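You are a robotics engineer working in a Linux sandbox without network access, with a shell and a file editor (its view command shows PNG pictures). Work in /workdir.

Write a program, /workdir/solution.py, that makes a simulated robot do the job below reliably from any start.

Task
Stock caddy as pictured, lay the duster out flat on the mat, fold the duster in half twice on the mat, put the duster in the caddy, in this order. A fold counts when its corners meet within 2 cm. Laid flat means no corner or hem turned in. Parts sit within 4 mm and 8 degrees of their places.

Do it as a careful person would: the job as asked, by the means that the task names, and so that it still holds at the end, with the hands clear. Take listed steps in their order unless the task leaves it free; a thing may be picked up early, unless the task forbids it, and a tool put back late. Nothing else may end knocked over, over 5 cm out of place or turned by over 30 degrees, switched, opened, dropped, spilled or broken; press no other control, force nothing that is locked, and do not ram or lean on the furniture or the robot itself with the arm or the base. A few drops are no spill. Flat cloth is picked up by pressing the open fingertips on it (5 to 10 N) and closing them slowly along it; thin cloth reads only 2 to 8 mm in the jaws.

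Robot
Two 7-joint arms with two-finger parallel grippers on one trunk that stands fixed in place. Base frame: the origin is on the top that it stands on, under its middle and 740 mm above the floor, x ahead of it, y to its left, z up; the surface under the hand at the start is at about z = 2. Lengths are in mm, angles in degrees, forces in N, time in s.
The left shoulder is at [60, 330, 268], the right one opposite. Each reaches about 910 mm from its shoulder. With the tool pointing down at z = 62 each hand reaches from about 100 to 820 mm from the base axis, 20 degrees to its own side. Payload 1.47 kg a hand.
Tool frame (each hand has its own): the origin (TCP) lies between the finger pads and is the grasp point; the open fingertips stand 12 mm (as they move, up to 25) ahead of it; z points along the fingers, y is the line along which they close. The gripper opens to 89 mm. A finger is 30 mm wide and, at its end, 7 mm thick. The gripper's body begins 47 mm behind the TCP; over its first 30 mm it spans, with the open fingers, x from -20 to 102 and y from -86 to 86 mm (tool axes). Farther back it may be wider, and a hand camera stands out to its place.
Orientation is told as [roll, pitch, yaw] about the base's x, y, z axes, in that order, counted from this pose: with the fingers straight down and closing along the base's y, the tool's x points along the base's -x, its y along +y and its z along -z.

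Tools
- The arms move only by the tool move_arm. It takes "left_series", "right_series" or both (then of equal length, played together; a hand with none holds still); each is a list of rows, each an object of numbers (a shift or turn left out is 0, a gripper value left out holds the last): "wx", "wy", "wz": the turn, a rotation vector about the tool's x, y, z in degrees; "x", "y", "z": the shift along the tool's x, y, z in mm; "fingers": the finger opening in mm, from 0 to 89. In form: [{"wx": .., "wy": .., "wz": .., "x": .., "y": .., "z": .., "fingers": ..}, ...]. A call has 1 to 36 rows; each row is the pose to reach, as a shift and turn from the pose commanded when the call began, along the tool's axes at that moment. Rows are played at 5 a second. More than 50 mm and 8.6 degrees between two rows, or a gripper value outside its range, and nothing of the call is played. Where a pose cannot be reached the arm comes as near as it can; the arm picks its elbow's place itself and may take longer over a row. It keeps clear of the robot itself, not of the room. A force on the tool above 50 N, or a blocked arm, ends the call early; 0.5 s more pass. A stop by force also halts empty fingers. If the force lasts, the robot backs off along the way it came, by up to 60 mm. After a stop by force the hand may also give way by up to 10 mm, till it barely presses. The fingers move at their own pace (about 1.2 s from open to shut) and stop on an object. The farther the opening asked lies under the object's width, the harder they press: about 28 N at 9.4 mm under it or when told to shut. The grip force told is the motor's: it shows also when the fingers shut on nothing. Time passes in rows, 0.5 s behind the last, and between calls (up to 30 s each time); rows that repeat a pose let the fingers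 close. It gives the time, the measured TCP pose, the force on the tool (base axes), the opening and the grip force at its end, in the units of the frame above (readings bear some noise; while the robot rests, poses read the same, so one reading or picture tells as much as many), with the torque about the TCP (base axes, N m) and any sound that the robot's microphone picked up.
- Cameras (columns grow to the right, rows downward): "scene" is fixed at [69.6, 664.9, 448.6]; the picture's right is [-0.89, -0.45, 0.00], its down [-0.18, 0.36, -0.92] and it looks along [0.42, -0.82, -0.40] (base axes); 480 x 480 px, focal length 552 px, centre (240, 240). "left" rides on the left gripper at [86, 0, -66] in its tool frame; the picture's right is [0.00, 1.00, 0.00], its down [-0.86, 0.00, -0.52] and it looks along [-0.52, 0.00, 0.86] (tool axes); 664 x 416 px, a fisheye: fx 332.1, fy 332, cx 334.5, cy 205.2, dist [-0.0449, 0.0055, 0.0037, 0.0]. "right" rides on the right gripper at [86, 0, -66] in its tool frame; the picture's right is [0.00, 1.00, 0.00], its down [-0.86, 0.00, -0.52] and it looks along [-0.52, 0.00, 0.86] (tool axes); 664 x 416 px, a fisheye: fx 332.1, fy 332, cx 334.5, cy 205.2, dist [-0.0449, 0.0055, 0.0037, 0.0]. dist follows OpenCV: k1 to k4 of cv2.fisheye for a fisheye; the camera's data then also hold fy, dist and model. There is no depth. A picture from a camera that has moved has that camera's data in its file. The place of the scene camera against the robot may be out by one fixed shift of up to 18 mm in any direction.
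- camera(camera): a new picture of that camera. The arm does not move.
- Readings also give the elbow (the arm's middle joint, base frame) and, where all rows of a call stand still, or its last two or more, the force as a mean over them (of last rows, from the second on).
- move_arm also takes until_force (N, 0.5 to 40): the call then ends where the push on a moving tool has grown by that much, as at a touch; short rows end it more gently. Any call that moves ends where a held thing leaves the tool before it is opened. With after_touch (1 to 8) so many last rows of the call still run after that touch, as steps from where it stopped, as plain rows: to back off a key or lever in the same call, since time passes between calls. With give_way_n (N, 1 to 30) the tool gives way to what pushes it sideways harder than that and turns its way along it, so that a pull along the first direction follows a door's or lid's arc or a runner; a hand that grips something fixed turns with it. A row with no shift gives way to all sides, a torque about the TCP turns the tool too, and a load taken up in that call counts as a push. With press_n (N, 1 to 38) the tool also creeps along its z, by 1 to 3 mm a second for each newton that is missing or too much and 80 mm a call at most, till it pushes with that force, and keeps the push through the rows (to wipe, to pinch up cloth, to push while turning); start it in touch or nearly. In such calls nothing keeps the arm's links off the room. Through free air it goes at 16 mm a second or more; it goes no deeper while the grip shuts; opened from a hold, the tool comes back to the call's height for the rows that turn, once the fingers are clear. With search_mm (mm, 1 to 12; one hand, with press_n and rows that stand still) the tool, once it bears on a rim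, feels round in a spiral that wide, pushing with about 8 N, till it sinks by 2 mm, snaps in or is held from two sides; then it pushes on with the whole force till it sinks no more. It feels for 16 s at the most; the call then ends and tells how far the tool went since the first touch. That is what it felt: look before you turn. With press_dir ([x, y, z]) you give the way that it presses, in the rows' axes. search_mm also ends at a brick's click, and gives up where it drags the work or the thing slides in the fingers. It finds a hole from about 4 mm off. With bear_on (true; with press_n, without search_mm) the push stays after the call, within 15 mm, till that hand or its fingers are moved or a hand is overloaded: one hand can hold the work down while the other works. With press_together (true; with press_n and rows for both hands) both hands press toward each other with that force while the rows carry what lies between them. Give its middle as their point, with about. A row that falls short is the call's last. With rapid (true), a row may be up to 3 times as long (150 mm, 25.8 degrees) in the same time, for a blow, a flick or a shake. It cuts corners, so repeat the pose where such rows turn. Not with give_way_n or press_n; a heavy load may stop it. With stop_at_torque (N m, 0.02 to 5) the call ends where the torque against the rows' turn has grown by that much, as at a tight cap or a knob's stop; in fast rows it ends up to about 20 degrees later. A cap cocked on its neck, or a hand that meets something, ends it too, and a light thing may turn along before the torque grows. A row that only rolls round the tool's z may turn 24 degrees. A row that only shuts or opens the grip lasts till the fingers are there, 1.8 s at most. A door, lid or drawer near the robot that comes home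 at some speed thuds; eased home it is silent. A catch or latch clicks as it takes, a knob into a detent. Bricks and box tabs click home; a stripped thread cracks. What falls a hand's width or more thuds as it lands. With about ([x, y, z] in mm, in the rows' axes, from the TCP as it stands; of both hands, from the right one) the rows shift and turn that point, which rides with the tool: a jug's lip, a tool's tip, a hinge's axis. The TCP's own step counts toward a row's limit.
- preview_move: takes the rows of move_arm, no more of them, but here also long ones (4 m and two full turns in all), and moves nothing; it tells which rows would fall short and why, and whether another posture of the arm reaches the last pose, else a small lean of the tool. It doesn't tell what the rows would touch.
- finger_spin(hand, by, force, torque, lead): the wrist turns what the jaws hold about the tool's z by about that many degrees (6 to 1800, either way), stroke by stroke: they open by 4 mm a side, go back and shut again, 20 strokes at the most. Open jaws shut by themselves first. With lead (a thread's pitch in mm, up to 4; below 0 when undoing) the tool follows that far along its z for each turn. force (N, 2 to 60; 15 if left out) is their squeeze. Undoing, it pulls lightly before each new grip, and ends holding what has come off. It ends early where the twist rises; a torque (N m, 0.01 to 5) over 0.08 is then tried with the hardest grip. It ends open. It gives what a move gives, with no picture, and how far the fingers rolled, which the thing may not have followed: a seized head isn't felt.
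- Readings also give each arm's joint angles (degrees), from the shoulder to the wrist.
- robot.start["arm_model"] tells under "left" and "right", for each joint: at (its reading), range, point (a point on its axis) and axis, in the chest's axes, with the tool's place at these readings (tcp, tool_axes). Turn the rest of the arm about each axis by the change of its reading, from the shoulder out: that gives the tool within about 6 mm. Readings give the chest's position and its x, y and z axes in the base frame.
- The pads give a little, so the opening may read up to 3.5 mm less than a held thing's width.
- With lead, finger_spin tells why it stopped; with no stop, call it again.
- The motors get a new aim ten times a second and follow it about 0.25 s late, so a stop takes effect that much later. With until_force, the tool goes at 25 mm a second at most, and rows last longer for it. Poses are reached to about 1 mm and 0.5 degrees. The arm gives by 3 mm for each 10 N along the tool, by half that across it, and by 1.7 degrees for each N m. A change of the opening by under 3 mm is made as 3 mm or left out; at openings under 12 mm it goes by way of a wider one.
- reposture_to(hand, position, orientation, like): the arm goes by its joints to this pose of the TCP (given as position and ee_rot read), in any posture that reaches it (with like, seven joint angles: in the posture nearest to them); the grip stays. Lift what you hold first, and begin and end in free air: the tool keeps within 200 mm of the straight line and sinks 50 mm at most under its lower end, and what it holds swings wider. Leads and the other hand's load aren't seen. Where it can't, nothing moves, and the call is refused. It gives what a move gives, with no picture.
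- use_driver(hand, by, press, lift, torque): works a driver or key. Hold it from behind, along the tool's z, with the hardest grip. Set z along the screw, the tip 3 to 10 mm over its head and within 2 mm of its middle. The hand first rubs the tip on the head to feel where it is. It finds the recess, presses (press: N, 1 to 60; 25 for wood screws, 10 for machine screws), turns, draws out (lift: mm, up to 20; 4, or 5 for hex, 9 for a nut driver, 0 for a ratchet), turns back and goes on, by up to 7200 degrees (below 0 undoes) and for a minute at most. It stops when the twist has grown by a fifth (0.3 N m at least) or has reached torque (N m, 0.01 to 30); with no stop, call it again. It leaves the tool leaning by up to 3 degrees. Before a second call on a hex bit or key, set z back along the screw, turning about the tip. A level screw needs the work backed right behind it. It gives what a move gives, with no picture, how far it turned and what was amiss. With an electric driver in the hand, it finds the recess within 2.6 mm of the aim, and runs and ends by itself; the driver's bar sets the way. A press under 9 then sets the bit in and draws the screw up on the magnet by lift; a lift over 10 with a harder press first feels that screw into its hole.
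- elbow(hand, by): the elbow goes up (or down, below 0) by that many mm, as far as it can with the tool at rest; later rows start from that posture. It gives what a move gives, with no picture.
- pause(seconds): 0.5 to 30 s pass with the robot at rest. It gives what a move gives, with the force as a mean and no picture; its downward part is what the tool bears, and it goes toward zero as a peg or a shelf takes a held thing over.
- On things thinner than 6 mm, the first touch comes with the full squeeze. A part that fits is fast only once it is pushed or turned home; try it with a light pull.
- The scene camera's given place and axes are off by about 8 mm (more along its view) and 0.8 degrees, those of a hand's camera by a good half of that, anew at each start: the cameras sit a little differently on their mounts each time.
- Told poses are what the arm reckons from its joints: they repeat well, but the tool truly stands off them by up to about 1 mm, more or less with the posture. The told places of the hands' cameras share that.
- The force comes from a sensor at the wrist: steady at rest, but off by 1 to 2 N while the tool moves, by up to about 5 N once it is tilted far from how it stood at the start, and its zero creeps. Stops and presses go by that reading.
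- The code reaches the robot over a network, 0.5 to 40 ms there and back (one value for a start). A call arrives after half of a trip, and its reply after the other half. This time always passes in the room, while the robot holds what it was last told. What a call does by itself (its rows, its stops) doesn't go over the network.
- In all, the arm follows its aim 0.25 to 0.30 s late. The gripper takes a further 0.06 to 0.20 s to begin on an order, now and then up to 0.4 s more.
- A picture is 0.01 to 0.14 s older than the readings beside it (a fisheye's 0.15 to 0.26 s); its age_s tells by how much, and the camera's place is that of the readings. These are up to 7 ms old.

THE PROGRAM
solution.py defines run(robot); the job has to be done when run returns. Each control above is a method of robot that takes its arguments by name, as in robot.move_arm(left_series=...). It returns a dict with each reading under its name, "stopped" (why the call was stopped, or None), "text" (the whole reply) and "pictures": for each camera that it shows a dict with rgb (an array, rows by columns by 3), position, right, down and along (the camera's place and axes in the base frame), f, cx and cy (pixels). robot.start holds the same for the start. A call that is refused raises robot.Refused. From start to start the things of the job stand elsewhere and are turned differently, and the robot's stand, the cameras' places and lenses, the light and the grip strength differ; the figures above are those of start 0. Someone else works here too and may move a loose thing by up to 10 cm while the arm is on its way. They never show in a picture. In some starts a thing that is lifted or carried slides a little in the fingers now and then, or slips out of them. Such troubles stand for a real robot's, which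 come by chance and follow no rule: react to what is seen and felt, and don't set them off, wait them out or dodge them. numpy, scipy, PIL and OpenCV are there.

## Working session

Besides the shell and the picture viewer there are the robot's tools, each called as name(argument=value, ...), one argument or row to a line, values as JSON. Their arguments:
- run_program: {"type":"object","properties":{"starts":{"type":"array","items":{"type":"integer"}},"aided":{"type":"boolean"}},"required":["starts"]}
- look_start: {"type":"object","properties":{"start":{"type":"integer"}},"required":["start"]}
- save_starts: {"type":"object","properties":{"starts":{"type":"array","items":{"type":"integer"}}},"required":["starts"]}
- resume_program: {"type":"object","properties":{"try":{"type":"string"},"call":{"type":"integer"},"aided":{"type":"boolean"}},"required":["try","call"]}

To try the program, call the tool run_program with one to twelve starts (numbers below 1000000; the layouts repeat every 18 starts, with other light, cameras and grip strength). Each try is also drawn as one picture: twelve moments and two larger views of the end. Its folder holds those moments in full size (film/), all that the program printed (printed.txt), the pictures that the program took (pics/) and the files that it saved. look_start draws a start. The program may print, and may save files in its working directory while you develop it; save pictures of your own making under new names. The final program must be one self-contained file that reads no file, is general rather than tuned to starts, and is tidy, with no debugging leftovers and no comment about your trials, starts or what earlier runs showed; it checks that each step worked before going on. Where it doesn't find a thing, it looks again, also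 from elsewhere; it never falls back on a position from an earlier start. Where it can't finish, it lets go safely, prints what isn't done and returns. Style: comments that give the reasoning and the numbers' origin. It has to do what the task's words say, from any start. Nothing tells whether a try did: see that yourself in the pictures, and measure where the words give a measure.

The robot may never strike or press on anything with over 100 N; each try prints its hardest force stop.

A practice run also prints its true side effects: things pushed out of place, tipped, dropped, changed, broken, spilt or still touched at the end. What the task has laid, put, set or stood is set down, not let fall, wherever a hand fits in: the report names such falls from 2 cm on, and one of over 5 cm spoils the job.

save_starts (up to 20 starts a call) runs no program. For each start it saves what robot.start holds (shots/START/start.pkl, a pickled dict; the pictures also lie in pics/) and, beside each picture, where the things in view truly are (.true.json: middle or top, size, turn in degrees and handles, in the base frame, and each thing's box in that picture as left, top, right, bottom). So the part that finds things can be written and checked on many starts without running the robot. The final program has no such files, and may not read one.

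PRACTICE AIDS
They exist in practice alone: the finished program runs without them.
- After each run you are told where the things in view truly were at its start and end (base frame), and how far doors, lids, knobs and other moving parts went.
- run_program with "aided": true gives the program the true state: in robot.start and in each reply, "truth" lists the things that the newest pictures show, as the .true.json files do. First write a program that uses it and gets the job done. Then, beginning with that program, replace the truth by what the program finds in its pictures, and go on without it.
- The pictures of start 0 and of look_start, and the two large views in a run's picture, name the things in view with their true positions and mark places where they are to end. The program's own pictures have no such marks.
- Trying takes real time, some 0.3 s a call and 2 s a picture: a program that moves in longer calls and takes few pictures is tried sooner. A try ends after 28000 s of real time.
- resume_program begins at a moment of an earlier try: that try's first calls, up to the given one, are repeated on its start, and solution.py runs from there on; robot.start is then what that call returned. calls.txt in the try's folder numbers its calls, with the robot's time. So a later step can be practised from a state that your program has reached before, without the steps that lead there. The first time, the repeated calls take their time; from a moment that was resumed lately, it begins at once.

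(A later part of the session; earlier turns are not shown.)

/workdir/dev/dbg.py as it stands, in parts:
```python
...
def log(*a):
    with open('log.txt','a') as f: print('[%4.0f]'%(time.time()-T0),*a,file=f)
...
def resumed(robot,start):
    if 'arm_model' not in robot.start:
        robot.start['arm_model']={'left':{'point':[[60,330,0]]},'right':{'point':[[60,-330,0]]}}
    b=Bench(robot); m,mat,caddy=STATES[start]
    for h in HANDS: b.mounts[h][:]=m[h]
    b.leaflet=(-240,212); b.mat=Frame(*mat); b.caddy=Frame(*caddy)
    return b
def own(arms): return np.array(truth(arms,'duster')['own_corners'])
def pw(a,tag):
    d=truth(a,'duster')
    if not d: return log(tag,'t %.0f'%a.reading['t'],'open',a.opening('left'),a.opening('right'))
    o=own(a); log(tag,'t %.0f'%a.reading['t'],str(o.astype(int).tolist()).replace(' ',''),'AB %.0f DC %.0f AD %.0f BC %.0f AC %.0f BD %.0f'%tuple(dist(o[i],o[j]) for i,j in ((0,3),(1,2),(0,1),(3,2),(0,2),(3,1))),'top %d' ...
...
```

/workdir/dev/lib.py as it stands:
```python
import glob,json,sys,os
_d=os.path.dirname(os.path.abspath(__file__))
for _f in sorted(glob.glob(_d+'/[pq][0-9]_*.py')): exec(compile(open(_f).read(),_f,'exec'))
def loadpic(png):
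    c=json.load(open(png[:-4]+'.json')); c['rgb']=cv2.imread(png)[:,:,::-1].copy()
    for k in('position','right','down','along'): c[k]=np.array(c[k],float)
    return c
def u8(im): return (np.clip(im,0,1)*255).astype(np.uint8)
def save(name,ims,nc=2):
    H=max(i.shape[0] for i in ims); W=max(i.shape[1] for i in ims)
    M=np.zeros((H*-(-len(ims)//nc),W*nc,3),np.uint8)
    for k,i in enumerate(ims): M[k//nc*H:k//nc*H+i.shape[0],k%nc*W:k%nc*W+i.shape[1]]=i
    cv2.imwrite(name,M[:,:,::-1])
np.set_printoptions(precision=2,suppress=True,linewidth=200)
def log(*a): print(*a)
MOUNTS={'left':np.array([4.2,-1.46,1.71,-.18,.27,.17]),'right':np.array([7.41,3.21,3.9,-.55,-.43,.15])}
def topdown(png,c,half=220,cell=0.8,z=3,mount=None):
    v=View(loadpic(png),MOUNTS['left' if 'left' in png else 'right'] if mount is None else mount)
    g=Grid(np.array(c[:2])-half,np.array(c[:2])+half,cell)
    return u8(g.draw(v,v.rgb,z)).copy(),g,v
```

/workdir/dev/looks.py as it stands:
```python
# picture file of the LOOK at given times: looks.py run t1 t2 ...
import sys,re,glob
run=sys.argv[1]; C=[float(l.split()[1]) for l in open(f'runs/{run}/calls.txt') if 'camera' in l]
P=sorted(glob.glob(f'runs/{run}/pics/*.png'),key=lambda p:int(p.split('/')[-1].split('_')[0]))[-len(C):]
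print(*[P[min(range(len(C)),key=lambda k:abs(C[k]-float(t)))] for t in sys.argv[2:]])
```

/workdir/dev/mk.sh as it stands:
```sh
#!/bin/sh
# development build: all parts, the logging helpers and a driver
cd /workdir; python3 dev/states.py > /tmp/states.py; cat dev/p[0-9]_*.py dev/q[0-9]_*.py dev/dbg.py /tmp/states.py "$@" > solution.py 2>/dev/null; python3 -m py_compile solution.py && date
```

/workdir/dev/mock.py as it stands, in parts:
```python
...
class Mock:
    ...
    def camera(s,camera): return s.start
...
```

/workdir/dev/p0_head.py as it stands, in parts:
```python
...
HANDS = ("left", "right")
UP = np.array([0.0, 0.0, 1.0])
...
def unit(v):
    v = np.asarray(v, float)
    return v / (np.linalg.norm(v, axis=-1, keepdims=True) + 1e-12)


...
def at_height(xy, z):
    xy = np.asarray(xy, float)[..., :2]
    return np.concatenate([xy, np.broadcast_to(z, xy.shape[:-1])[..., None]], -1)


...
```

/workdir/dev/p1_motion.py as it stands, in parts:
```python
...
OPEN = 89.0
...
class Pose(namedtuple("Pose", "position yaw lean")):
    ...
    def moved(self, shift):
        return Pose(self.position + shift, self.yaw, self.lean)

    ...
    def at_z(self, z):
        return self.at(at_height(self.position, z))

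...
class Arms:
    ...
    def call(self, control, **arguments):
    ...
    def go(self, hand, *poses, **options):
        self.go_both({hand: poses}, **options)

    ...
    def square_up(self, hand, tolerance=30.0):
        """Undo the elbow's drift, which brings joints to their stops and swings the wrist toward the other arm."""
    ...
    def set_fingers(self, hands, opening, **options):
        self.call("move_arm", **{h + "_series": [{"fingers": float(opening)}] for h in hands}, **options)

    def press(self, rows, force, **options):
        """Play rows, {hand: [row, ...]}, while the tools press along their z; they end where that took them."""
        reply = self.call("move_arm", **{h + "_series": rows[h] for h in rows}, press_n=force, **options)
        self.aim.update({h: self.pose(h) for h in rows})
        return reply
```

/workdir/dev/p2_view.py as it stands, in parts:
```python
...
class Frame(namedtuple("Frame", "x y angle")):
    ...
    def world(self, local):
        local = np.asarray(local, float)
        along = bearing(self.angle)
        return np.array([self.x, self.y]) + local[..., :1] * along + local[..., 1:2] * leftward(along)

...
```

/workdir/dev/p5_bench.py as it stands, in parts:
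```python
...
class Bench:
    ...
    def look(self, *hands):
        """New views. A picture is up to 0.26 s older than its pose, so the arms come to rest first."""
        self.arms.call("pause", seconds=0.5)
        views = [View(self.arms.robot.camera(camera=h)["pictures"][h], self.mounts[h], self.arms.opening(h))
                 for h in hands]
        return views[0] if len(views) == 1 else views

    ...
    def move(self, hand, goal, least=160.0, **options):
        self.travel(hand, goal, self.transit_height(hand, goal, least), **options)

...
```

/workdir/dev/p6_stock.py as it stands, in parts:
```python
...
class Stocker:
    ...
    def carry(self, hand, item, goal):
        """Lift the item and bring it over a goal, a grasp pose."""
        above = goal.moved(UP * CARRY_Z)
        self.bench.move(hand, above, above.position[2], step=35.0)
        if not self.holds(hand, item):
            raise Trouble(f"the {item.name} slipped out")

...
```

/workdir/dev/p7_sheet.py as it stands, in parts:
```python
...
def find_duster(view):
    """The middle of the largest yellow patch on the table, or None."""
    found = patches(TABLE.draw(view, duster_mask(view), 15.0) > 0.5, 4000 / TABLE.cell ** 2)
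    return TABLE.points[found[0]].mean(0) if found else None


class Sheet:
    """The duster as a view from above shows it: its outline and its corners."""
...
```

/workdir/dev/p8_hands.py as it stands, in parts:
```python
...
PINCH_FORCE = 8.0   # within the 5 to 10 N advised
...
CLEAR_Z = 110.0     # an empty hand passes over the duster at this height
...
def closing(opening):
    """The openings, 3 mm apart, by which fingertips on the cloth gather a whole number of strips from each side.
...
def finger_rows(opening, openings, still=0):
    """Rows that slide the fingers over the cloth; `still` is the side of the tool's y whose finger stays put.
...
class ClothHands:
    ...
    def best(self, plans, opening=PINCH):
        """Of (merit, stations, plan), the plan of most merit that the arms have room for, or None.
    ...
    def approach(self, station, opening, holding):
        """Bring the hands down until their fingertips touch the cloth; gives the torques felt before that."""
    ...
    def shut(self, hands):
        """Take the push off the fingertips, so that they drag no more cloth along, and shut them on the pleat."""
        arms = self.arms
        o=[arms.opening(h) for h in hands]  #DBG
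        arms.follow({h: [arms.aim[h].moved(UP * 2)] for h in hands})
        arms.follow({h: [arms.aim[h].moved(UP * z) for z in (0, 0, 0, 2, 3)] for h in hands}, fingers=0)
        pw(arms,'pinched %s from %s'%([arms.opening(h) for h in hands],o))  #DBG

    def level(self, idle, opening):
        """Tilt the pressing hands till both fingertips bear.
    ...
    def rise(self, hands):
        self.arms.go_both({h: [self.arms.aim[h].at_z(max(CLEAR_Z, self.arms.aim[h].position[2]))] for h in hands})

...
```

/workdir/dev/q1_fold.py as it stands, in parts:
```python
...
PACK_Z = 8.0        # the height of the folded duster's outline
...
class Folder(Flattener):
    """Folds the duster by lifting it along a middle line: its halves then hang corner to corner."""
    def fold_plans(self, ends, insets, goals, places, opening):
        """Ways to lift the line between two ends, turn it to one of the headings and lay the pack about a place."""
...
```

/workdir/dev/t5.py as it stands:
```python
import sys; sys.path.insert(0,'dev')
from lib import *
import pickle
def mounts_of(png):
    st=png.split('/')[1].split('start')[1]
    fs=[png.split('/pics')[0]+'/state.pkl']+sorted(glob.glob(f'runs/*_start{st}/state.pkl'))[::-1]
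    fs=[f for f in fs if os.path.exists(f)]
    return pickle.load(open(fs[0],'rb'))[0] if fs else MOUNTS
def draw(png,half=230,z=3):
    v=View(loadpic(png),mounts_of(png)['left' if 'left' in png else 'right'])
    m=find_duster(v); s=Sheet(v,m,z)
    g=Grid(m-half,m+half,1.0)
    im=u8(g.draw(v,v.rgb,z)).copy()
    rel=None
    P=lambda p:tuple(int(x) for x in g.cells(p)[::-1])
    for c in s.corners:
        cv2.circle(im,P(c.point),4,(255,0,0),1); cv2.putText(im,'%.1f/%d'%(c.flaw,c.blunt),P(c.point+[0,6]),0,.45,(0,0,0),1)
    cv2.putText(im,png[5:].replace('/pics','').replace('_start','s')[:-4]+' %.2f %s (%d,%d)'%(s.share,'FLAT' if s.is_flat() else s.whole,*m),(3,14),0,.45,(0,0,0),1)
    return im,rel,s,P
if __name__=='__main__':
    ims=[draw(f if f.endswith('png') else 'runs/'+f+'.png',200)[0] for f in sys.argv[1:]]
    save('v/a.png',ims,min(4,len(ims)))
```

```bash
cd /workdir; cat dev/q0_*.py dev/p5_*.py
```

```text
# ---------------------------------------------------------------------------------------------
# Laying the duster flat on the mat
# ---------------------------------------------------------------------------------------------

class Flattener(Opener):
    """Takes the last ridges out of the open duster and draws it onto the mat."""

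    def place(self):
        """Where its middle is to lie: near the mat's, but with its corner clear of the right arm's column."""
        corner = self.bench.mat.world((-SIDE / 2, -SIDE / 2))
        return self.bench.mat.world(np.full(2, np.clip(110 - self.arms.radius("right", corner), 6, 24)))

    def on_mat(self, points):
        return (np.abs(self.bench.mat.local(points)) < MAT_SIZE / 2 - 3).all()

    def stretch_plans(self, sheet, hem):
        """Ways to press on both corners of a hem and draw them out and apart, till they face the other two."""
        corners = np.roll(sheet.quad, -hem, axis=0)
        # A corner may have no more than its flap free, so the fingertips stand at its very edge.
        points = [sheet.inside(corner + 14 * unit(far - corner), 7.0) for corner, far in (corners[:2], corners[1::-1])]
        along = unit(corners[2] - corners[3])
        forward = -leftward(along)

        def stations(way, twists, hem_middle, lean):
            line = way * (points[1] - points[0])
            start = Pair(np.mean(points, axis=0), heading(line), np.linalg.norm(line), 0, twists)
            angle = wrap(heading(way * along), start.heading)
            # The fingers end 10 mm farther apart than the hem lets them, slipping on it, so that it is taut.
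            end = Pair(hem_middle - 7 * forward, angle, SIDE - 28 + 10, 0,
                       {h: twist + start.heading - angle for h, twist in twists.items()})
            return [pair.touching(lean_toward(forward, lean)) for pair in (start, end)]

        for way, twists, drag, lean in product((1, -1), twist_choices(), (30, 20, 10, 3), (0, 15)):
            hem_middle = corners[2:].mean(0) + (SIDE + drag) * forward
            if drag < 5 or not self.on_mat(sheet.outline) or self.on_mat(hem_middle + 4 * forward):
                plan = partial(stations, way, twists, hem_middle, lean)
                yield drag / 10 - lean / 20, plan, plan

    def stretch(self, sheet, hem):
        """Gives where the duster then lies, or None if the hands have no room for it."""
        plan = self.best(self.stretch_plans(sheet, hem), 0.0)
        log('STRETCH',hem,plan and [{h[0]:p.position[:2].astype(int).tolist() for h,p in st.items()} for st in plan()])  #DBG
        if not plan:
            return None
        self.slide(*plan())
        return middle_of(plan()[1]) - SIDE / 2 * bearing(90 * hem)

    def draw_plans(self, sheet):
        """Ways to draw the open duster toward its place. Drawn from straight ahead of its middle, it doesn't turn."""
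        def room(shift):
            return self.bench.room(at_height(sheet.outline[::20] + shift, 0.0))

        whole = self.place() - sheet.box[:2]
        least = min(room(0), room(whole), 3) - 3
        toward_arm = self.arms.base["right"] - self.place()
        for shift in whole * list(product((1, 0.6, 0), (1, 0.6, 0.3, 0))):
            # The way along x counts double: there is more room for it before the duster is beside an arm.
            gain = np.abs(shift) @ (2, 1) / (np.abs(whole) @ (2, 1))
            if gain < 0.15 or min(room(share * shift) for share in np.linspace(0, 1, 9)) < least:
                continue
            ahead = shift / np.abs(Frame(0, 0, sheet.box.angle).local(shift)).max()
            for lead, hand, yaw, lean in product((120, 95, 70), HANDS, range(0, 360, 60), (0, 20)):
                start = touching(sheet.middle + lead * ahead, yaw, lean_toward(toward_arm, lean))
                start = self.arms.unwound(hand, start)
                stations = [{hand: start}, {hand: start.moved(at_height(shift, 0.0))}]
                merit = 2 * gain + lead / 30 - lean / 60 - abs(start.yaw - self.arms.aim[hand].yaw) / 600
                yield merit, stations.copy, stations

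    def draw(self, sheet):
        """Gives where the duster then lies, or None if it can't be drawn onto the mat as it is.

        Its right hem has to be on the mat already. The mat's edge turns out what is tucked under behind that.
        """
        leading = self.bench.mat.local(sheet.quad[[0, 3]])[:, 1].max()
        if self.on_mat(sheet.outline) or leading > MAT_SIZE[1] / 2 - 8:
            return None
        stations = self.best(self.draw_plans(sheet), 0.0)
        log('DRAW',stations and [{h[0]:p.position[:2].astype(int).tolist() for h,p in st.items()} for st in stations])  #DBG
        if not stations:
            return None
        self.slide(*stations)
        return sheet.middle + middle_of(stations[1]) - middle_of(stations[0])

    def iron_plans(self, sheet, k):
        """Ways to stand the shut fingertips on a corner's diagonal, just inside a flap of three strips."""
        outward = bearing(sheet.box.angle - 45 + 90 * k)
        tip = next((corner.point for corner in sheet.corners if dist(corner.point, sheet.quad[k]) < 40),
                   sheet.box.world(np.sign(sheet.box.local(sheet.quad[k])) * sheet.size / 2))
        for hand, side, inset in product(HANDS, (1, -1), (68, 80)):
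            # With this lean the inner finger bears the push and the outer one skims the cloth.
            start = touching(tip - inset * outward, heading(outward) - 90 * side, lean_toward(outward, 2.0))
            start = self.arms.unwound(hand, start)
            end = start.moved(at_height(OPEN / 2 * outward, tip_reach(OPEN) - tip_reach(0)))
            merit = -inset / 12 - abs(start.yaw - self.arms.aim[hand].yaw) / 300
            yield merit, [{hand: end}, {hand: start}].copy, (hand, start, side)

    def iron(self, sheet, corners):
        """Hold the cloth down with one finger and sweep the other out over each corner, which turns out a flap
        that lies on top. Gives where the duster lies, or None if the hands have room at none of them."""
        plans = [plan for k in corners if (plan := self.best(self.iron_plans(sheet, k), OPEN))]
        if corners: log('IRON',''.join(map(str,corners)),[(h[0],p.position[:2].astype(int).tolist(),int(p.yaw)) for h,p,_ in plans] or None)  #DBG
        for hand, start, side in plans:
            self.approach({hand: start}, 0.0, ())
            self.arms.press({hand: finger_rows(0.0, [0, 0, *np.linspace(12, OPEN, 14), OPEN], -side)}, PIN_FORCE)
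            show(self.arms,hand,'  ironed')  #DBG
            self.rise([hand])
        return sheet.middle if plans else None

    def remedies(self, sheet, head):
        """What may help the duster as it shows, best first: (name, how often it is worth trying, step).

        Stretching takes out ridges, which cost up to a quarter of its area, but nothing that is turned in.
        """
        if head is not None and sheet.share > 0.75:
            yield "head", 1, partial(self.stretch, sheet, head)
        turned_in = [k for k in range(4) if (sheet.blunt[k] > 20 or not sheet.sharp[k]) and sheet.blunt[k] < 65]
        if sheet.share > 0.8:
            yield "iron", 1, partial(self.iron, sheet, turned_in)
        if sheet.share > 0.88:
            yield "draw", 3, partial(self.draw, sheet)
        if sheet.share > 0.85 and self.on_mat(sheet.middle):
            # Where a whole strip is turned in, the rectangle is short instead of the corner blunt.
            lack = sheet.blunt + np.maximum(SIDE - sheet.size, 0).sum()
            doubtful = partial(self.iron, sheet, [k for k in range(4) if k in turned_in or lack[k] > 22])
            if turned_in:
                yield "iron", 2, doubtful
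            if all(sheet.sharp):
                # A hem is drawn taut itself, and less firmly the two that it pulls along.
                short = np.maximum(SIDE - 8 - sheet.hems, 0)
                hems = sorted(range(4), key=lambda k: -short[k] - 0.7 * (short[k - 1] + short[k - 3]))
                for hem in hems:
                    yield hem, 1, partial(self.stretch, sheet, hem)
                yield "iron", 3, doubtful
                yield "shortest", 1, partial(self.stretch, sheet, hems[0])

    def smooth(self, sheet):
        """Work on the duster that was just laid for as long as that may help; gives the last sight of it."""
        tried = Counter()
        head = None if self.tail is None else round(heading(-self.tail) / 90) % 4
        while not (sheet.is_flat() and self.on_mat(sheet.outline)):
            for name, most, step in self.remedies(sheet, head):
                if tried[name] < most and (middle := step()) is not None:
                    tried[name] += 1
                    break
            else:
                break
            sheet = self.look(middle)
        return sheet

    def lay_flat(self, middle, folded):
        """Work on the duster till it shows flat on the mat; gives that sight of it."""
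        for _ in range(14):
            try:
                sheet = self.smooth(self.look(middle))
                if sheet.is_flat() and self.on_mat(sheet.outline):
                    return sheet
                middle = sheet.middle
                middle, folded = self.unfold(sheet) if folded else self.open_further(sheet), False
            except Trouble as why:
                print(f"Trying again: {why}")
                log('TROUBLE',why)  #DBG
                self.set_down()
        raise Trouble("the duster would not lie flat on the mat")


# ---------------------------------------------------------------------------------------------
# The workbench: looking round, and keeping clear of what stands there
# ---------------------------------------------------------------------------------------------

# The leaflet stands behind the mat and the wall behind that; figures in the mat's frame, measured
# in pictures, with 8 mm to spare.
LEAFLET_FOOT, LEAFLET_LEAN, LEAFLET_TOP, LEAFLET_WIDTH = 192.0, 0.5, 270.0, 436.0
WALL = 390.0
MAST_RADIUS, ARM_RADIUS = 85.0, 100.0  # with the distance that the robot keeps from itself
NEAREST, FARTHEST = 185.0, 700.0       # the reach from an arm's base with the fingers down
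TRAVEL_Z = 300.0                       # a TCP this high has the whole hand above the leaflet
# Places and yaws from which the right camera sees the whole of its side of the table.
OVERVIEWS = (((380, -310, 520), -90), ((380, -400, 500), -100), ((420, -220, 520), -120))


def hand_points(pose, opening):
    """Points on the outside of a hand: fingers, linkage, body, camera and wrist."""
    tip, half = tip_reach(opening), opening / 2
    slabs = [((-15, 0, 15), half, tip), ((-15, 0, 15), half + 8, tip), ((-15, 0, 15), half + 14, tip - 18),
             ((-18, 0, 18), half + 28, tip - 38), ((-20, 20), half + 42, -47), ((-42, 42), 55, -77),
             ((70, 102), 25, -47), ((115,), 25, -90), ((-45, 45), 35, -200)]
    local = np.array([[x, side * y, z] for xs, y, z in slabs for x in xs for side in (-1, 1)])
    return pose.position + local @ pose.axes.T


def room_from(points, item, foot, axis):
    """How far points are from an item, taken as a cylinder."""
    along = (points - foot) @ axis
    aside = np.linalg.norm(points - foot - along[:, None] * axis, axis=1) - item.width / 2
    return float(np.max([aside, along - item.height, -along], axis=0).min())


def find_leaflet(view, mat):
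    """Between which y of the mat's frame the leaflet stands, by the two green caddies in its lower row."""
    z, y = np.meshgrid(np.arange(0.0, 140.0, 2.0), np.arange(-400.0, 350.0, 2.0), indexing="ij")
    face = at_height(mat.world(np.stack([LEAFLET_FOOT + 8 + LEAFLET_LEAN * z, y], -1)), z)
    places = sorted(y[patch].mean() for patch in patches(view.sample(caddy_mask(view), face) > 0.5, 700))
    if len(places) != 2 or abs(places[1] - places[0] - 200) > 30:
        return -LEAFLET_WIDTH / 2 - 60, LEAFLET_WIDTH / 2 + 10  # anywhere behind the mat
    middle = places[1] - 102.0
    return middle - LEAFLET_WIDTH / 2, middle + LEAFLET_WIDTH / 2


class Bench:
    """What the robot knows of its workbench, and its means of looking at it."""

    def __init__(self, robot):
        self.arms = Arms(robot)
        self.mounts = {h: np.zeros(6) for h in HANDS}
        self.mat = self.caddy = self.leaflet = None

    def look(self, *hands):
        """New views. A picture is up to 0.26 s older than its pose, so the arms come to rest first."""
        self.arms.call("pause", seconds=0.5)
        views = [View(self.arms.robot.camera(camera=h)["pictures"][h], self.mounts[h], self.arms.opening(h))
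                 for h in hands]
        return views[0] if len(views) == 1 else views

    def room(self, points):
        """How far points are from the wall, the leaflet, the mast and the arms' columns."""
        x, y = self.mat.local(points).T
        z = points[:, 2]
        leaflet = np.max([0.9 * (LEAFLET_FOOT + LEAFLET_LEAN * z - x), z - LEAFLET_TOP,
                          self.leaflet[0] - y, y - self.leaflet[1]], axis=0)
        columns = [np.linalg.norm(points[:, :2] - base, axis=1) - ARM_RADIUS for base in self.arms.base.values()]
        return float(np.min([WALL - x, leaflet, np.linalg.norm(points[:, :2], axis=1) - MAST_RADIUS, *columns]))

    def caddy_room(self, points):
        """How far points are from the stocked caddy: from its walls, and from its row of items."""
        def outside(middle, size):
            return (np.abs(self.caddy.local(points) - middle) - np.divide(size, 2)).max(1)

        z = points[:, 2]
        walls = np.max([outside(CADDY_MIDDLE, CADDY_SIZE), -outside(TRAY_MIDDLE, TRAY_SIZE), z - CADDY_TOP], axis=0)
        items = np.maximum(outside((0, 0), (44, 215)), z - CADDY_FLOOR - max(item.height for item in ITEMS))
        return float(min(walls.min(), items.min()))

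    def transit_height(self, hand, goal, least=160.0):
        """The lowest height from which the hand's way to a goal passes the leaflet."""
        now, goal = self.arms.aim[hand], self.arms.unwound(hand, goal)
        for height in np.arange(least, TRAVEL_Z + 30, 20.0):
            way = [now.toward(goal, share).at_z(height) for share in np.linspace(0, 1, 15)]
            room = [self.room(hand_points(pose, OPEN)) for pose in way]
            if min(room) >= min(20.0, room[0], room[-1]):
                return height
        return TRAVEL_Z + 30

    def travel(self, hand, goal, height, **options):
        """Up to a height, across, and down to the goal; the way across bends round the arm's base."""
        arms = self.arms
        for last_try in (False, True):
            now = arms.aim[hand]
            start, end = (arms.drawn_in(hand, pose.at_z(max(height, pose.position[2])))
                          for pose in (now, arms.unwound(hand, goal)))
            half = start.toward(end, 0.5)
            short = min(280.0, max(arms.radius(hand, pose.position) for pose in (start, end))) - arms.radius(hand, half.position)
            half = half.moved(at_height(max(short, 0.0) * unit(half.position[:2] - arms.base[hand]), 0.0))
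            # At full stretch the hand first rises as straight as it can, and comes down the same way.
            up, down = (arms.drawn_in(hand, low.at_z((low.position[2] + high.position[2]) / 2))
                        for low, high in ((now, start), (goal, end)))
            if arms.follow({hand: [up, start, half, end, down, goal]}, **options):
                return
            if arms.stopped or last_try:
                raise Trouble(f"the {hand} hand did not arrive: {arms.stopped or 'out of reach'}")
            show(arms,hand,'SHORT of %s'%(goal,))  #DBG
            arms.square_up(hand, tolerance=5.0)

    def move(self, hand, goal, least=160.0, **options):
        self.travel(hand, goal, self.transit_height(hand, goal, least), **options)

    def parking(self, hand):
        """A pose out of the other hand's way."""
        side = 1 if hand == "left" else -1
        return Pose([360.0, 480.0 * side, TRAVEL_Z + 30], 150.0 * side)

    def park(self, hand):
        goal = self.parking(hand)
        if dist(self.arms.aim[hand].position, goal.position) > 10:
            self.travel(hand, goal._replace(yaw=self.arms.aim[hand].yaw) if self.arms.wrist(
                hand, goal.position, self.arms.aim[hand].yaw) < 140 else goal, 200.0)

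    def relocate_caddy(self):
        """Find the caddy again by its outline, from above; it may have been moved, but hardly turned round."""
        for yaw, aside in ((-270, (0, 0)), (-180, (40, 100)), (-90, (40, -100))):
            eye = at_height(self.caddy.world(np.add(CADDY_MIDDLE, aside)), 400.0)
            goal = camera_pose(eye, yaw, 15.0)
            outward = unit(goal.position[:2] - self.arms.base["right"])
            goal = goal.moved(at_height(outward * max(260 - self.arms.radius("right", goal.position), 0), 0.0))
            self.move("right", goal, TRAVEL_Z)
            view = self.look("right")
            caddy = caddy_by_outline(view, self.caddy)
            log('relocate',caddy and np.array(caddy)-self.caddy)  #DBG
            if caddy:
                self.caddy = caddy
                return view
        raise Trouble("the caddy was not found again")

    def relocate_leaflet(self):
        self.park("left")
        self.travel("right", camera_pose(*OVERVIEWS[0]), TRAVEL_Z, fingers=OPEN)
        self.leaflet = find_leaflet(self.look("right"), self.mat)

    def survey(self):
        """Find the mat and the caddy and calibrate both cameras; gives the left camera's views."""
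        arms = self.arms
        arms.go_both({h: [arms.aim[h].at_z(max(arms.aim[h].position[2], TRAVEL_Z + 30))] for h in HANDS}, fingers=OPEN)
        mat = caddy = None
        for place, yaw in OVERVIEWS:
            arms.go_both({"left": [camera_pose((400, 150, 480), 90)], "right": [camera_pose(place, yaw)]})
            left, right = ([view] for view in self.look(*HANDS))
            mat, caddy = mat or find_mat(right[0]), caddy or find_caddy(right[0])
            if mat and caddy:
                break
        else:
            raise Trouble("the mat and the caddy were not found")
        # Different yaws, heights and tilts separate the mount's six figures from one another.
        for yaw, tilt, height, aside in ((180, 20, 300, (60, 230)), (270, 8, 360, (20, 330)), (270, 25, 250, (0, 200))):
            holes = at_height(caddy.world((0, 0)), height - 30)
            over_holes = camera_pose(holes + at_height(bearing(-yaw) * (tilt - CAMERA_TILT) * 3, 0.0), -yaw, tilt)
            arms.go_both({"left": [camera_pose(at_height(mat.world(aside), height + 50), yaw, tilt)],
                          "right": [over_holes]})
            for views, view in zip((left, right), self.look(*HANDS)):
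                views.append(view)
        self.mat, self.caddy = calibrate(self.mounts["right"], mat, right, caddy, right[1:])
        calibrate(self.mounts["left"], self.mat, left, self.caddy)  # by the mat alone
        self.leaflet = find_leaflet(right[0], self.mat)
        return left
```

```bash
cd /workdir; sed -n 270,330p runs/062_start11/calls.txt | cut -c1-150; grep -n -A30 "FOLD" runs/062_start11/log.txt | head -70 | cut -c1-260; cat dev/raw.py; cat dev/p2_*.py | sed -n 1,110p
```

```text
270 502.1 s move_arm
271 503.1 s move_arm
272 506.5 s move_arm
273 507.6 s move_arm
274 511.9 s move_arm
275 513.0 s pause
276 513.0 s camera
277 521.7 s move_arm
278 524.3 s move_arm
279 529.7 s move_arm
280 531.5 s move_arm
281 533.4 s reposture_to
282 534.3 s move_arm
283 535.3 s pause
284 538.1 s move_arm
285 541.0 s move_arm
286 542.2 s move_arm
287 545.4 s move_arm
288 546.1 s move_arm
289 552.5 s move_arm
290 557.5 s move_arm
291 561.0 s pause
292 564.4 s move_arm
293 565.6 s move_arm
294 566.7 s move_arm
295 570.9 s move_arm
296 574.6 s move_arm
297 575.6 s pause
298 575.7 s camera
299 583.1 s move_arm
300 587.7 s move_arm
301 589.6 s reposture_to
302 590.4 s move_arm
303 591.5 s pause
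304 594.5 s move_arm
305 597.5 s move_arm
306 599.7 s move_arm
307 614.1 s move_arm
308 614.9 s move_arm
309 621.3 s move_arm
310 624.7 s move_arm
311 628.2 s pause
312 631.4 s move_arm
313 632.8 s move_arm
314 633.8 s move_arm
315 637.1 s move_arm
316 641.2 s move_arm
317 642.2 s pause
318 642.3 s camera
319 644.7 s move_arm
320 645.7 s pause
321 645.7 s camera
322 649.6 s move_arm
323 650.4 s move_arm
324 651.4 s pause
325 654.1 s move_arm
326 655.3 s move_arm
327 659.5 s move_arm
328 660.3 s move_arm
329 661.9 s move_arm
330 666.6 s move_arm
108:[1045] FOLD (18, {'left': 180.0, 'right': 180.0}, 0, -1, (-4, 80), 20.0, 0) 41.0 [{'l': ([359, -25, 28], 265), 'r': ([341, -254, 28], 265)}, {'l': ([457, -4, 34], 180), 'r': ([227, -5, 34], 180)}]
109-[1071] squared from [ 70. -42. -58. 159. -43.  55. -38.] in 1.9 t=533.4 right [341.8, -254.4, 110.0] [-0.1, 0.1, -94.5] F [0.6, 0.2, 0.1] open 40.3 0.0 q [15, -24, 0, 161, 0, 42, -70] 
110-[1096]   level l0.3 r0.3
111-[1129] pinched [2.9, 2.9] from [13.0, 12.2] t 552 [[461,-289,2],[220,-263,2],[240,11,2],[482,-15,2]] AB 275 DC 275 AD 242 BC 243 AC 373 BD 361 top 18 0.89 open 2.9 2.9
112-[1155] hung3 t 561 [[204,-193,29],[212,-187,32],[486,-172,27],[472,-175,32]] AB 269 DC 274 AD 10 BC 15 AC 283 BD 260 top 164 0.1 open 2.9 2.9
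113-[1184] LOOK 0.48 t 576 [[202,-138,7],[211,-137,7],[485,-134,6],[476,-137,4]] AB 274 DC 274 AD 9 BC 10 AC 283 BD 265 top 18 0.5 open 88.9 21.6
114-[1184]     False [128. 270. 131. 274.] [6. 3. 4. 3.] 4.6 SSSS [343. -72.   0.] [275. 134.] [0.0, 0.3, 0.6, 0.7]
115-[1184]   PACK 1 [-3.  1.] 0.983
116:[1187] FOLD (7, {'left': 180.0, 'right': 0.0}, 90, 1, (40, 50), 20.0, 0) 68.7 [{'l': ([343, -12, 28], 270), 'r': ([343, -132, 28], 90)}, {'l': ([438, -41, 34], 270), 'r': ([439, -161, 34], 90)}]
117-[1201] squared from [-23. -23.  59. 151.  28.  46. 103.] in 1.9 t=589.6 right [342.9, -132.3, 110.1] [0.1, 0.0, 90.1] F [0.8, 0.6, 0.0] open 68.8 0.1 q [33, -12, 1, 151, 0, 40, 124] 
118-[1226]   level l0.3 r0.0
119-[1322] pinched [4.0, 8.6] from [12.2, 12.2] t 621 [[233,-138,5],[241,-139,5],[456,-135,6],[442,-138,3]] AB 209 DC 215 AD 8 BC 15 AC 223 BD 201 top 32 0.41 open 4.0 8.6
120-[1349] hung3 t 628 [[263,-165,29],[271,-122,3],[291,-132,3],[276,-159,42]] AB 19 DC 22 AD 51 BC 50 AC 50 BD 54 top 164 0.09 open 4.0 3.6
121-[1384] LOOK 0.27 t 642 [[326,-171,3],[298,-130,10],[304,-140,2],[356,-168,5]] AB 30 DC 14 AD 50 BC 59 AC 38 BD 70 top 33 0.29 open 88.9 21.6
122-[1384]     False [131. 129. 141. 135.] [ 7. 26. 24. 29.] 24.6 SSSS [384. -97.   0.] [165. 145.] [0.3, 1.3, 1.6, 1.8, 2.3]
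123-[1384]   PACK 2 [ 8. 28.] 0.859
124-[1384] REDO
125-[1389] LOOK 0.28 t 646 [[326,-171,3],[298,-130,10],[304,-140,2],[356,-168,5]] AB 30 DC 14 AD 50 BC 59 AC 38 BD 70 top 33 0.29 open 88.9 21.6
126-[1389]     False [130. 130. 142. 137.] [ 9. 29. 24. 30.] 24.5 SSSS [384. -98.   0.] [166. 148.] [0.6, 1.5, 1.5, 1.8, 2.4]
127-[1389] TRAIL [{'left': ([414, -97, 27], 184)}, {'left': ([560, 154, 33], 180)}]
128-[1412]   level l-0.0
129-[1450] pinched [2.2] from [2.2] t 662 [[334,-168,6],[300,-133,12],[304,-139,2],[356,-167,8]] AB 22 DC 12 AD 49 BC 59 AC 42 BD 66 top 41 0.27 open 2.2 21.6
130-[1481] hanging t 668 [[169,193,305],[152,173,185],[203,181,113],[174,128,214]] AB 112 DC 89 AD 123 BC 118 AC 195 BD 58 top 394 0.15 open 2.2 21.6
131-[1508] released t 674 [[477,190,14],[381,117,8],[354,175,1],[482,102,13]] AB 88 DC 64 AD 121 BC 148 AC 125 BD 102 top 32 0.35 open 40.0 21.6
132-[1519] LOOK 0.34 t 680 [[476,198,7],[380,117,7],[354,174,1],[482,102,12]] AB 96 DC 63 AD 126 BC 147 AC 124 BD 103 top 34 0.36 open 88.9 21.6
133-[1519]     False [ 90. 188. 131. 191.] [36. 70. 13. 52.] 45.3 SSSS [480. 144.  31.] [198. 182.] [1.0, 1.3, 1.6, 1.9, 2.2, 3.2]
134-[1519] PAIR way -1 course 180 span 93 splay 16 {'left': ([393, 162], 308, 'C41 D47'), 'right': ([422, 89], 122, 'D50')}
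135-[1527] squared from [  5. -14.  20. 155.  32.  29. 126.] in 1.4 t=687.4 left [393.9, 163.1, 109.7] [-3.6, -15.8, -50.7] F [0.1, 0.8, 0.3] open 30.2 0.2 q [38, -13, -15, 157, 16, 24, 137] 
136-[1572]   level l-0.9 r-1.3 l-0.2 r-0.9 l-0.6 r-0.7 l0.5 r0.6 l0.5 r0.0
137-[1635] pinched [2.2, 4.0] from [2.2, 4.3] t 721 [[463,196,6],[390,100,27],[370,184,2],[464,95,11]] AB 101 DC 90 AD 122 BC 130 AC 94 BD 76 top 35 0.3 open 2.2 4.0
138-[1674]   taut 74 + 66 of 280 tension 0.4 (-0.2) True
139-[1683]   taut 74 + 70 of 280 tension 0.5 (-0.2) True
140-[1692]   taut 74 + 74 of 280 tension 1.6 (-0.2) True
141-[1692] hanging t 733 [[368,81,87],[347,48,342],[321,192,330],[304,169,100]] AB 110 DC 147 AD 258 BC 232 AC 271 BD 274 top 342 0.11 open 2.2 2.2
142-[1692]   lay [{'l': [621, 179, 358], 'r': [621, 48, 358]}, {'l': [303, 179, 34], 'r': [303, 48, 34]}]
143-[1758] released t 746 [[534,103,2],[307,78,24],[291,217,1],[512,234,1]] AB 133 DC 142 AD 229 BC 222 AC 268 BD 259 top 25 0.63 open 40.0 40.0
144-[1772] LOOK 0.63 t 756 [[535,103,2],[302,77,24],[282,216,1],[512,234,1]] AB 133 DC 142 AD 235 BC 231 AC 277 BD 263 top 24 0.65 open 88.9 40.0
145-[1772]     False [190. 224. 193. 249.] [15. 26. 18.  5.] 20.2 SSSS [410. 126.   3.] [258. 201.] [0.8, 1.0, 1.2, 2.0]
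146-[1775] PAIR way -1 course -90 span 213 splay 8 {'left': ([318, 50], 12, 'D31'), 'right': ([507, 60], 8, 'A50')}
--
197:[2689] FOLD (18, {'left': 180.0, 'right': 180.0}, 0, -1, (-4, 80), 20.0, 0) 41.0 [{'l': ([349, -24, 28], 270), 'r': ([353, -250, 28], 270)}, {'l': ([455, -4, 34], 180), 'r': ([229, -5, 34], 180)}]
198-[2737]   level l0.9 r0.6 l0.6 r0.4 l-0.4 r0.5
199-[2783] pinched [2.5, 2.9] from [12.2, 11.9] t 1144 [[228,-2,3],[468,-1,2],[476,-273,2],[232,-272,2]] AB 270 DC 272 AD 240 BC 244 AC 367 BD 359 top 24 0.88 open 2.5 2.9
200-[2818] hung3 t 1152 [[481,-170,26],[475,-188,35],[205,-183,28],[212,-181,25]] AB 269 DC 270 AD 21 BC 8 AC 276 BD 263 top 163 0.1 open 2.9 2.9
201-[2852] LOOK 0.48 t 1167 [[481,-134,2],[473,-136,3],[203,-137,3],[207,-136,3]] AB 274 DC 270 AD 8 BC 4 AC 278 BD 266 top 14 0.51 open 88.9 22.0
202-[2852]     False [127. 268. 131. 267.] [10.  2.  4.  6.] 5.6 SSSS [342. -72.  -0.] [272. 135.] [0.3, 0.6, 0.9, 1.1]
203-[2852]   PACK 1 [-2. -2.] 0.986
204:[2854] FOLD (7, {'left': 180.0, 'right': 0.0}, 90, 1, (40, 50), 20.0, 0) 68.7 [{'l': ([342, -10, 27], 269), 'r': ([342, -132, 28], 89)}, {'l': ([438, -40, 34], 270), 'r': ([439, -161, 34], 90)}]
205-[2863] squared from [ 10.   6.  40. 132.  -6.  43. 145.] in 1.7 t=1175.1 left [342.7, -10.9, 110.3] [-0.1, 0.0, -90.2] F [0.4, 0.5, 0.8] open 68.8 0.1 q [53, 4, -2, 132, 0, 42, 139] 
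206-[2869] squared from [-17. -21.  54. 151.  24.  44. 107.] in 1.8 t=1181.5 right [342.1, -132.1, 109.4] [0.1, 0.0, 90.0] F [1.1, 0.5, 0.3] open 68.4 0.1 q [33, -12, 1, 152, 0, 40, 124] 
207-[2897]   level l0.5 r-0.4 l0.3 r-0.5
208-[2985] pinched [4.3, 4.0] from [12.2, 13.0] t 1208 [[458,-132,2],[447,-132,4],[233,-136,4],[234,-136,3]] AB 224 DC 214 AD 11 BC 1 AC 225 BD 213 top 33 0.42 open 4.3 4.0
209-[3020] hung3 t 1215 [[281,-155,14],[285,-158,30],[261,-167,32],[265,-164,26]] AB 22 DC 26 AD 17 BC 8 AC 29 BD 21 top 162 0.08 open 4.3 4.0
210-[3058] LOOK 0.25 t 1230 [[313,-159,2],[336,-167,8],[320,-167,8],[318,-166,7]] AB 10 DC 16 AD 25 BC 2 AC 12 BD 18 top 21 0.27 open 88.9 21.6
211-[3058]     False [133. 136. 133. 135.] [2. 7. 4. 9.] 4.8 SSSS [ 388. -101.   -1.] [142. 137.] [0.4, 0.5, 0.9, 1.3]
212-[3058]   PACK 2 [-0.  5.] 0.975
213-[3065] REHEARSE 1
214-[3075] squared from [ 63.   8. -34. 130.   8.  46. -65.] in 1.5 t=1244.6 right [445.4, -101.9, 109.4] [-2.0, -0.2, -91.0] F [0.9, 0.6, 0.1] open 43.6 0.1 q [30, 6, 0, 129, 1, 45, -59] 
215-[3105]   spine tips from 5.2 to 4.8 T [-0.06  0.27  0.  ] t=1253.6 right [432.2, -101.2, 29.4] [-1.9, 0.2, -90.8] F [0.9, 0.3, 6.6] open 14.4 0.9 q [30, 15, 0, 134, 1, 31, -59] 
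216-[3121] pinched [9.7] from [14.4] t 1256 [[310,-159,2],[332,-167,7],[320,-167,8],[316,-166,6]] AB 10 DC 12 AD 24 BC 5 AC 14 BD 16 top 26 0.24 open 88.9 9.7
217-[3155] hung t 1264 [[338,-133,2],[299,-148,13],[240,-162,38],[321,-126,2]] AB 18 DC 66 AD 43 BC 96 AC 108 BD 33 top 155 0.13 open 88.9 9.7
218-[3170] down t 1268 [[356,-128,2],[381,-122,2],[334,-179,2],[324,-121,2]] AB 33 DC 74 AD 26 BC 59 AC 56 BD 57 top 39 0.26 open 88.9 9.7
219-[3178] released t 1270 [[356,-128,2],[381,-122,2],[338,-180,2],[324,-121,2]] AB 33 DC 72 AD 26 BC 61 AC 55 BD 57 top 40 0.27 open 88.9 38.2
220-[3190] LOOK 0.26 t 1280 [[356,-128,2],[381,-122,2],[337,-180,2],[324,-121,2]] AB 33 DC 73 AD 26 BC 60 AC 55 BD 57 top 40 0.27 open 88.9 38.2
221-[3190]     False [122. 137. 155. 105.] [11. 33. 13. 38.] 27.2 SS.. [374. -98.   2.] [141. 163.] [0.3, 1.7, 2.4, 2.8, 3.5]
222-[3190]   PACK 2 [ 4. 26.] 0.837
223-[3205] relocate [ 1.79  0.88 -0.13]
224-[3206] STOW (1, -90, 15, -8, 6) [{'r': ([431, -97, 27], -87, array([-0.,  2.]))}, {'r': ([289, -474, 290], -180, array([0., 0.]))}, {'r': ([281, -521, 38], -180, array([0., 0.]))}]
225-[3239]   spine tips from 5.4 to 4.7 T [-0.07  0.21  0.  ] t=1310.1 right [419.1, -97.2, 29.3] [-1.8, 0.3, -88.1] F [2.9, 0.4, 5.3] open 15.5 1.0 q [14, 15, 17, 136, -6, 30, -54] 
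226-[3272] pinched [2.5] from [15.5] t 1318 [[357,-130,2],[381,-122,2],[372,-194,2],[326,-121,2]] AB 32 DC 73 AD 25 BC 86 AC 66 BD 55 top 38 0.25 open 88.9 2.5
# raw crops of pictures: raw.py png...
import sys,cv2,numpy as np,os
ims=[]
for p in sys.argv[1:]:
    im=cv2.imread(p); c=eval(os.environ.get('C','(130,416,170,500)')); im=im[c[0]:c[1],c[2]:c[3]]; k=float(os.environ.get('K',1.5)); im=cv2.resize(im,None,fx=k,fy=k,interpolation=cv2.INTER_CUBIC)
    cv2.putText(im,p[5:].replace('/pics','').replace('_start','s')[:-4],(3,14),0,.45,(0,0,255),1); ims.append(im)
n=int(os.environ.get('N',3)); ims+=[ims[0]*0]*(-len(ims)%n)
cv2.imwrite('v/a.png',np.vstack([np.hstack(ims[i:i+n]) for i in range(0,len(ims),n)]))
# ---------------------------------------------------------------------------------------------
# Pictures
# ---------------------------------------------------------------------------------------------

class View:
    """A picture from a hand's fisheye camera.

    `mount` is how that camera sits off its told place: a shift and a turn in its own axes.
    The array is shared by all views of the hand, so a calibration corrects earlier views too.
    """

    def __init__(self, picture, mount, opening=OPEN):
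        self.data = picture
        self.mount = mount
        self.told_axes = Rotation.from_matrix(
            np.column_stack([picture[k] for k in ("right", "down", "along")])).as_matrix()
        self.rgb = self.balanced(picture["rgb"])
        self.hue, self.sat, self.val = cv2.split(
            cv2.cvtColor(cv2.GaussianBlur(self.rgb, (0, 0), 0.8), cv2.COLOR_RGB2HSV))
        self.usable = self.usable_pixels(opening)

    @staticmethod
    def balanced(rgb):
        """Take out cast and exposure: the table, the largest pale area, becomes a grey of 0.7."""
        rgb = rgb.astype(np.float32)
        sample = cv2.blur(rgb, (5, 5))[::4, ::4].reshape(-1, 3)
        sample = sample[sample.max(1) > 0.55 * np.percentile(sample.max(1), 95)]
        spread = np.ptp(sample, axis=1) / sample.max(1)
        pale = sample[spread <= max(0.22, np.percentile(spread, 5))]
        spread = np.ptp(pale, axis=1) / pale.max(1)
        return rgb * (0.7 / np.median(pale[spread <= np.percentile(spread, 60)], axis=0)).astype(np.float32)

    def usable_pixels(self, opening):
        """All but the dark rim of the lens and the hand's own fingers."""
        rows, columns = self.val.shape
        v, u = np.mgrid[:rows, :columns]
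        usable = (np.hypot(u - self.data["cx"], v - self.data["cy"]) < 1.02 * self.data["f"]).astype(np.uint8)
        to_camera = turn([0.0, CAMERA_TILT, 0.0]).T @ turn([0.0, 0.0, 90.0])
        for side in (-1, 1):
            # The finger, and behind it its linkage, as boxes 3 mm larger than life.
            tip = tip_reach(opening)
            for out, front, back in ((13, tip + 3, tip - 45), (45, tip - 32, -60)):
                box = np.array([[x, side * (opening / 2 + y), z] for x in (-18, 0, 18)
                                for y in (-4, out) for z in (front, back)])
                outline = self.pixels((box - CAMERA_AT) @ to_camera - self.mount[:3])
                cv2.fillConvexPoly(usable, cv2.convexHull(outline.astype(np.int32)), 0)
        usable[-12:] = 0
        return usable > 0

    @property
    def axes(self):
        return self.told_axes @ turn(self.mount[3:])

    @property
    def position(self):
        return self.data["position"] + self.told_axes @ self.mount[:3]

    def bend(self, angle):
        """OpenCV's fisheye model: the picture's radius, in focal lengths, for a ray's angle."""
        return angle * np.polyval([*self.data["dist"][::-1], 1.0], angle ** 2)

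    def pixels(self, local):
        side = np.hypot(local[..., 0], local[..., 1]) + 1e-9
        scale = self.bend(np.minimum(np.arctan2(side, local[..., 2]), 1.5)) / side
        return (local[..., :2] * scale[..., None] * [self.data["f"], self.data["fy"]]
                + [self.data["cx"], self.data["cy"]])

    def project(self, points):
        return self.pixels((np.asarray(points, float) - self.position) @ self.axes)

    def rays(self, pixels):
        flat = (np.asarray(pixels, float) - [self.data["cx"], self.data["cy"]]) / [self.data["f"], self.data["fy"]]
        angles = np.linspace(0, 1.5, 600)
        angle = np.interp(np.linalg.norm(flat, axis=-1), self.bend(angles), angles)[..., None]
        return np.concatenate([unit(flat) * np.sin(angle), np.cos(angle)], -1) @ self.axes.T

    def on_level(self, pixels, z):
        """Where the pixels' rays meet the level plane at height z."""
        rays, eye = self.rays(pixels), self.position
        return eye[:2] + rays[..., :2] * ((eye[2] - z) / np.maximum(-rays[..., 2], 1e-3))[..., None]

    def sample(self, image, points):
        """The image's values at points in space; 0 outside it."""
        pixels = self.project(points).astype(np.float32)
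        grid = pixels.reshape(-1, pixels.shape[-2], 2)
        values = cv2.remap(np.asarray(image, np.float32), grid, None, cv2.INTER_LINEAR)
        return values.reshape(pixels.shape[:-1] + np.shape(image)[2:])

    def sees(self, points):
        return self.sample(self.usable, points) > 0.99

    def colour(self, hue, sat=(0.0, 1.0), val=(0.0, 9.0)):
        """The mask of the pixels within these ranges; a range of hues may run past 360."""
        return (((self.hue - hue[0]) % 360 <= hue[1] - hue[0]) & (self.sat >= sat[0]) & (self.sat <= sat[1])
                & (self.val >= val[0]) & (self.val <= val[1]) & self.usable)

    def edges(self, image, points, outward, reach):
        """Where `image` rises most steeply within `reach` of each point, going outward.

        Gives those places, and the rise over two pixels there (0 where it can't be seen).
        """
        pixel = dist(self.position, points.mean(0)) / self.data["f"]
        steps = np.arange(-reach - 2 * pixel, reach + 2.1 * pixel, pixel / 2)
        lines = points[:, None] + steps[:, None] * outward[:, None]
        slope = 4 * ndimage.gaussian_filter1d(self.sample(image, lines), 2.0, axis=1, order=1, mode="nearest")
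        best = 3 + slope[:, 3:-3].argmax(1)
        before, peak, after = (slope[np.arange(len(best)), best + k] for k in (-1, 0, 1))
        fine = np.clip(0.5 * (before - after) / np.minimum(before - 2 * peak + after, -1e-9), -1, 1)
        found = points + (steps[best] + fine * pixel / 2)[:, None] * outward
        return found, np.where(self.sees(lines).all(1) & (peak >= before) & (peak >= after), peak, 0.0)
```

```bash
cd /workdir; cat > dev/x0.py <<'EOF'
def setup(robot,start=11):
    b=resumed(robot,start); b.leaflet=(-240,196); f=Folder(b); a=b.arms
    v=b.look('left'); s=Sheet(v,find_duster(v),PACK_Z); pw(a,'start')
    f.tail=unit(own(a)[:,:2].mean(0)-s.middle); log(s.box,s.size,f.tail)
    return b,f,a,s
def snap(b,h,tag):
    b.arms.robot.camera(camera=h); pw(b.arms,tag)
EOF
cat > dev/x1.py <<'EOF'
def drive(robot):
    b,f,a,s=setup(robot)
    ends=s.box.world(np.outer((-0.5,0.5),(0,s.size[1]))); OP=68.7
    plan=f.best(f.fold_plans(ends,(15,11,7),(90,),list(product((40,0,80),(50,80))),OP),50.)
    st=plan(); log(plan.args)
    L,R=st[0]['left'],st[0]['right']; out=at_height(f.tail,0.)
    b.move('right',R.moved(60*out).at_z(CLEAR_Z),CLEAR_Z,fingers=OPEN); a.square_up('right')
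    a.go('right',R.moved(60*out).at_z(40.)); b.look('right')
    L=L.moved(8*out)
    f.level(f.approach({'left':L},OP,{'right'}),OP)
    cl=closing(OP); n=len(cl)//2-2
    a.press({'left':finger_rows(OP,cl[:n])},PINCH_FORCE,bear_on=True); b.look('right'); pw(a,'half')
    a.press({'left':finger_rows(cl[n-1],cl[n:])},PINCH_FORCE); b.look('right'); pw(a,'gathered')
    f.shut(['left']); b.look('right')
    a.go('left',a.aim['left'].moved(UP*10),step=5.); b.look('right'); pw(a,'up10')
    a.go('right',R.moved(UP*45),fingers=60.); a.go('right',R.moved(UP*3),step=10.); b.look('right'); pw(a,'straddle')
    a.call('move_arm',right_series=[{'fingers':float(o),'z':0.01*k} for k,o in enumerate([54,48,42,36,30,24,18,12,0,0,0])]); b.look('right'); pw(a,'shut2')
    f.carry([{h:a.aim[h].at_z(90.) for h in HANDS}],step=12.); b.look('right'); pw(a,'up60')
    st=[{h:(p.moved(8*out) if h=='left' else p) for h,p in q.items()} for q in st]
    f.carry(st[1:-3],step=18.); a.call('pause',seconds=2.); b.look('right'); pw(a,'hung')
    f.carry(st[-3:],step=18.); b.look('right'); pw(a,'down')
    a.set_fingers(HANDS,22.); f.rise(HANDS); b.look('right'); pw(a,'end')
EOF
sh dev/mk.sh dev/x0.py dev/x1.py; cat dev/mock.py | head -50
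```

```text
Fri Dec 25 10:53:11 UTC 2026
# a stand-in robot that goes where it is told; catches slips in the code
import sys; sys.path.insert(0,'dev')
from t5 import *
import lib, time, collections
import solution as S
S.log=lambda *a: print('   ',*[str(x)[:150] for x in a]) if 'v' in sys.argv else None
class Mock:
    class Refused(Exception): pass
    def __init__(s,st):
        s.start=pickle.load(open(f'shots/{st}/start.pkl','rb')); s.r={k:v for k,v in s.start.items() if k not in('arm_model','truth')}; s.r['stopped']=None; s.n=collections.Counter(); s.arms=None; s.thick=2.2
    def put(s,h,p,ax):
        s.r[h+'_position']=list(p); s.r[h+'_ee_rot']=list(Rotation.from_matrix(ax@TOOL_DOWN).as_euler('xyz',degrees=True))
        q=list(s.r[h+'_joint angles']); pose=Pose.from_axes(p,ax); side=1 if h=='left' else -1
        q[6]=side*wrap(pose.yaw-s.arms.mid_yaw(h,pose.position)); q[2]=q[4]=0; s.r[h+'_joint angles']=q
    def move_arm(s,**k):
        for h in HANDS:
            rows=k.get(h+'_series')
            if not rows: continue
            assert 1<=len(rows)<=36; import json; json.dumps(rows)
            prev=np.zeros(3); pr=np.eye(3)
            for r in rows:
                d=np.array([r.get(c,0) for c in 'xyz']); R=turn([r.get(c,0) for c in ('wx','wy','wz')])
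                assert dist(d,prev)<=50 and np.degrees(Rotation.from_matrix(pr.T@R).magnitude())<=8.6,(h,d,prev); prev,pr=d,R
                if 'fingers' in r: assert 0<=r['fingers']<=89; s.r[h+'_opening']=max(r['fingers'],s.thick)
            a=s.arms.aim[h]; p=a.position+a.axes@d
            if 'until_force' in k and p[2]<28: p[2]=28
            s.put(h,p,a.axes@R)
        s.r['t']+=.5+.2*len(rows or k['left_series']); return dict(s.r)
    def pause(s,seconds): s.r['t']+=seconds; return dict(s.r)
    def reposture_to(s,**k): return dict(s.r)
    def camera(s,camera): return s.start
def sheet_of(png,z=3):
    v=S.View(loadpic(png),mounts_of(png)['left' if 'left' in png else 'right']); return S.Sheet(v,S.find_duster(v),z)
def bench(run):
    st=int(run.split('start')[1]); r=Mock(st%18); b=S.Bench(r); r.arms=b.arms
    m,mat,caddy=pickle.load(open(f'runs/{run}/state.pkl','rb')); b.mat=S.Frame(*mat); b.caddy=S.Frame(*caddy); b.leaflet=(-240,212); b.relocate_caddy=lambda:None
    for h in HANDS: r.put(h,b.parking(h).position,b.parking(h).axes); b.arms.aim[h]=b.parking(h)
    return b
if __name__=='__main__':
    import subprocess,re
    run=sys.argv[1]; b=bench(run); f=S.Folder(b)
    pics=subprocess.run(['python3','dev/looks.py',run,*re.findall(r'LOOK [\d.]+ t (\d+)',open(f'runs/{run}/log.txt',errors='ignore').read())[:int(os.environ.get('N',14))]],capture_output=True,text=True).stdout.split()
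    sheets=[sheet_of(p) for p in pics]; print([round(s.share,2) for s in sheets])
    for i,s in enumerate(sheets):
        f.look=lambda *a:s
        def attempt(name,fn):
            t=time.time(); t0=b.arms.reading['t']
            try: r=fn(); r='none' if r is None else 'ok'
            except S.Trouble as why: r=str(why)
            print(i,round(s.share,2),name,r,'%.1fs cpu %.0f sim'%(time.time()-t,b.arms.reading['t']-t0))
```

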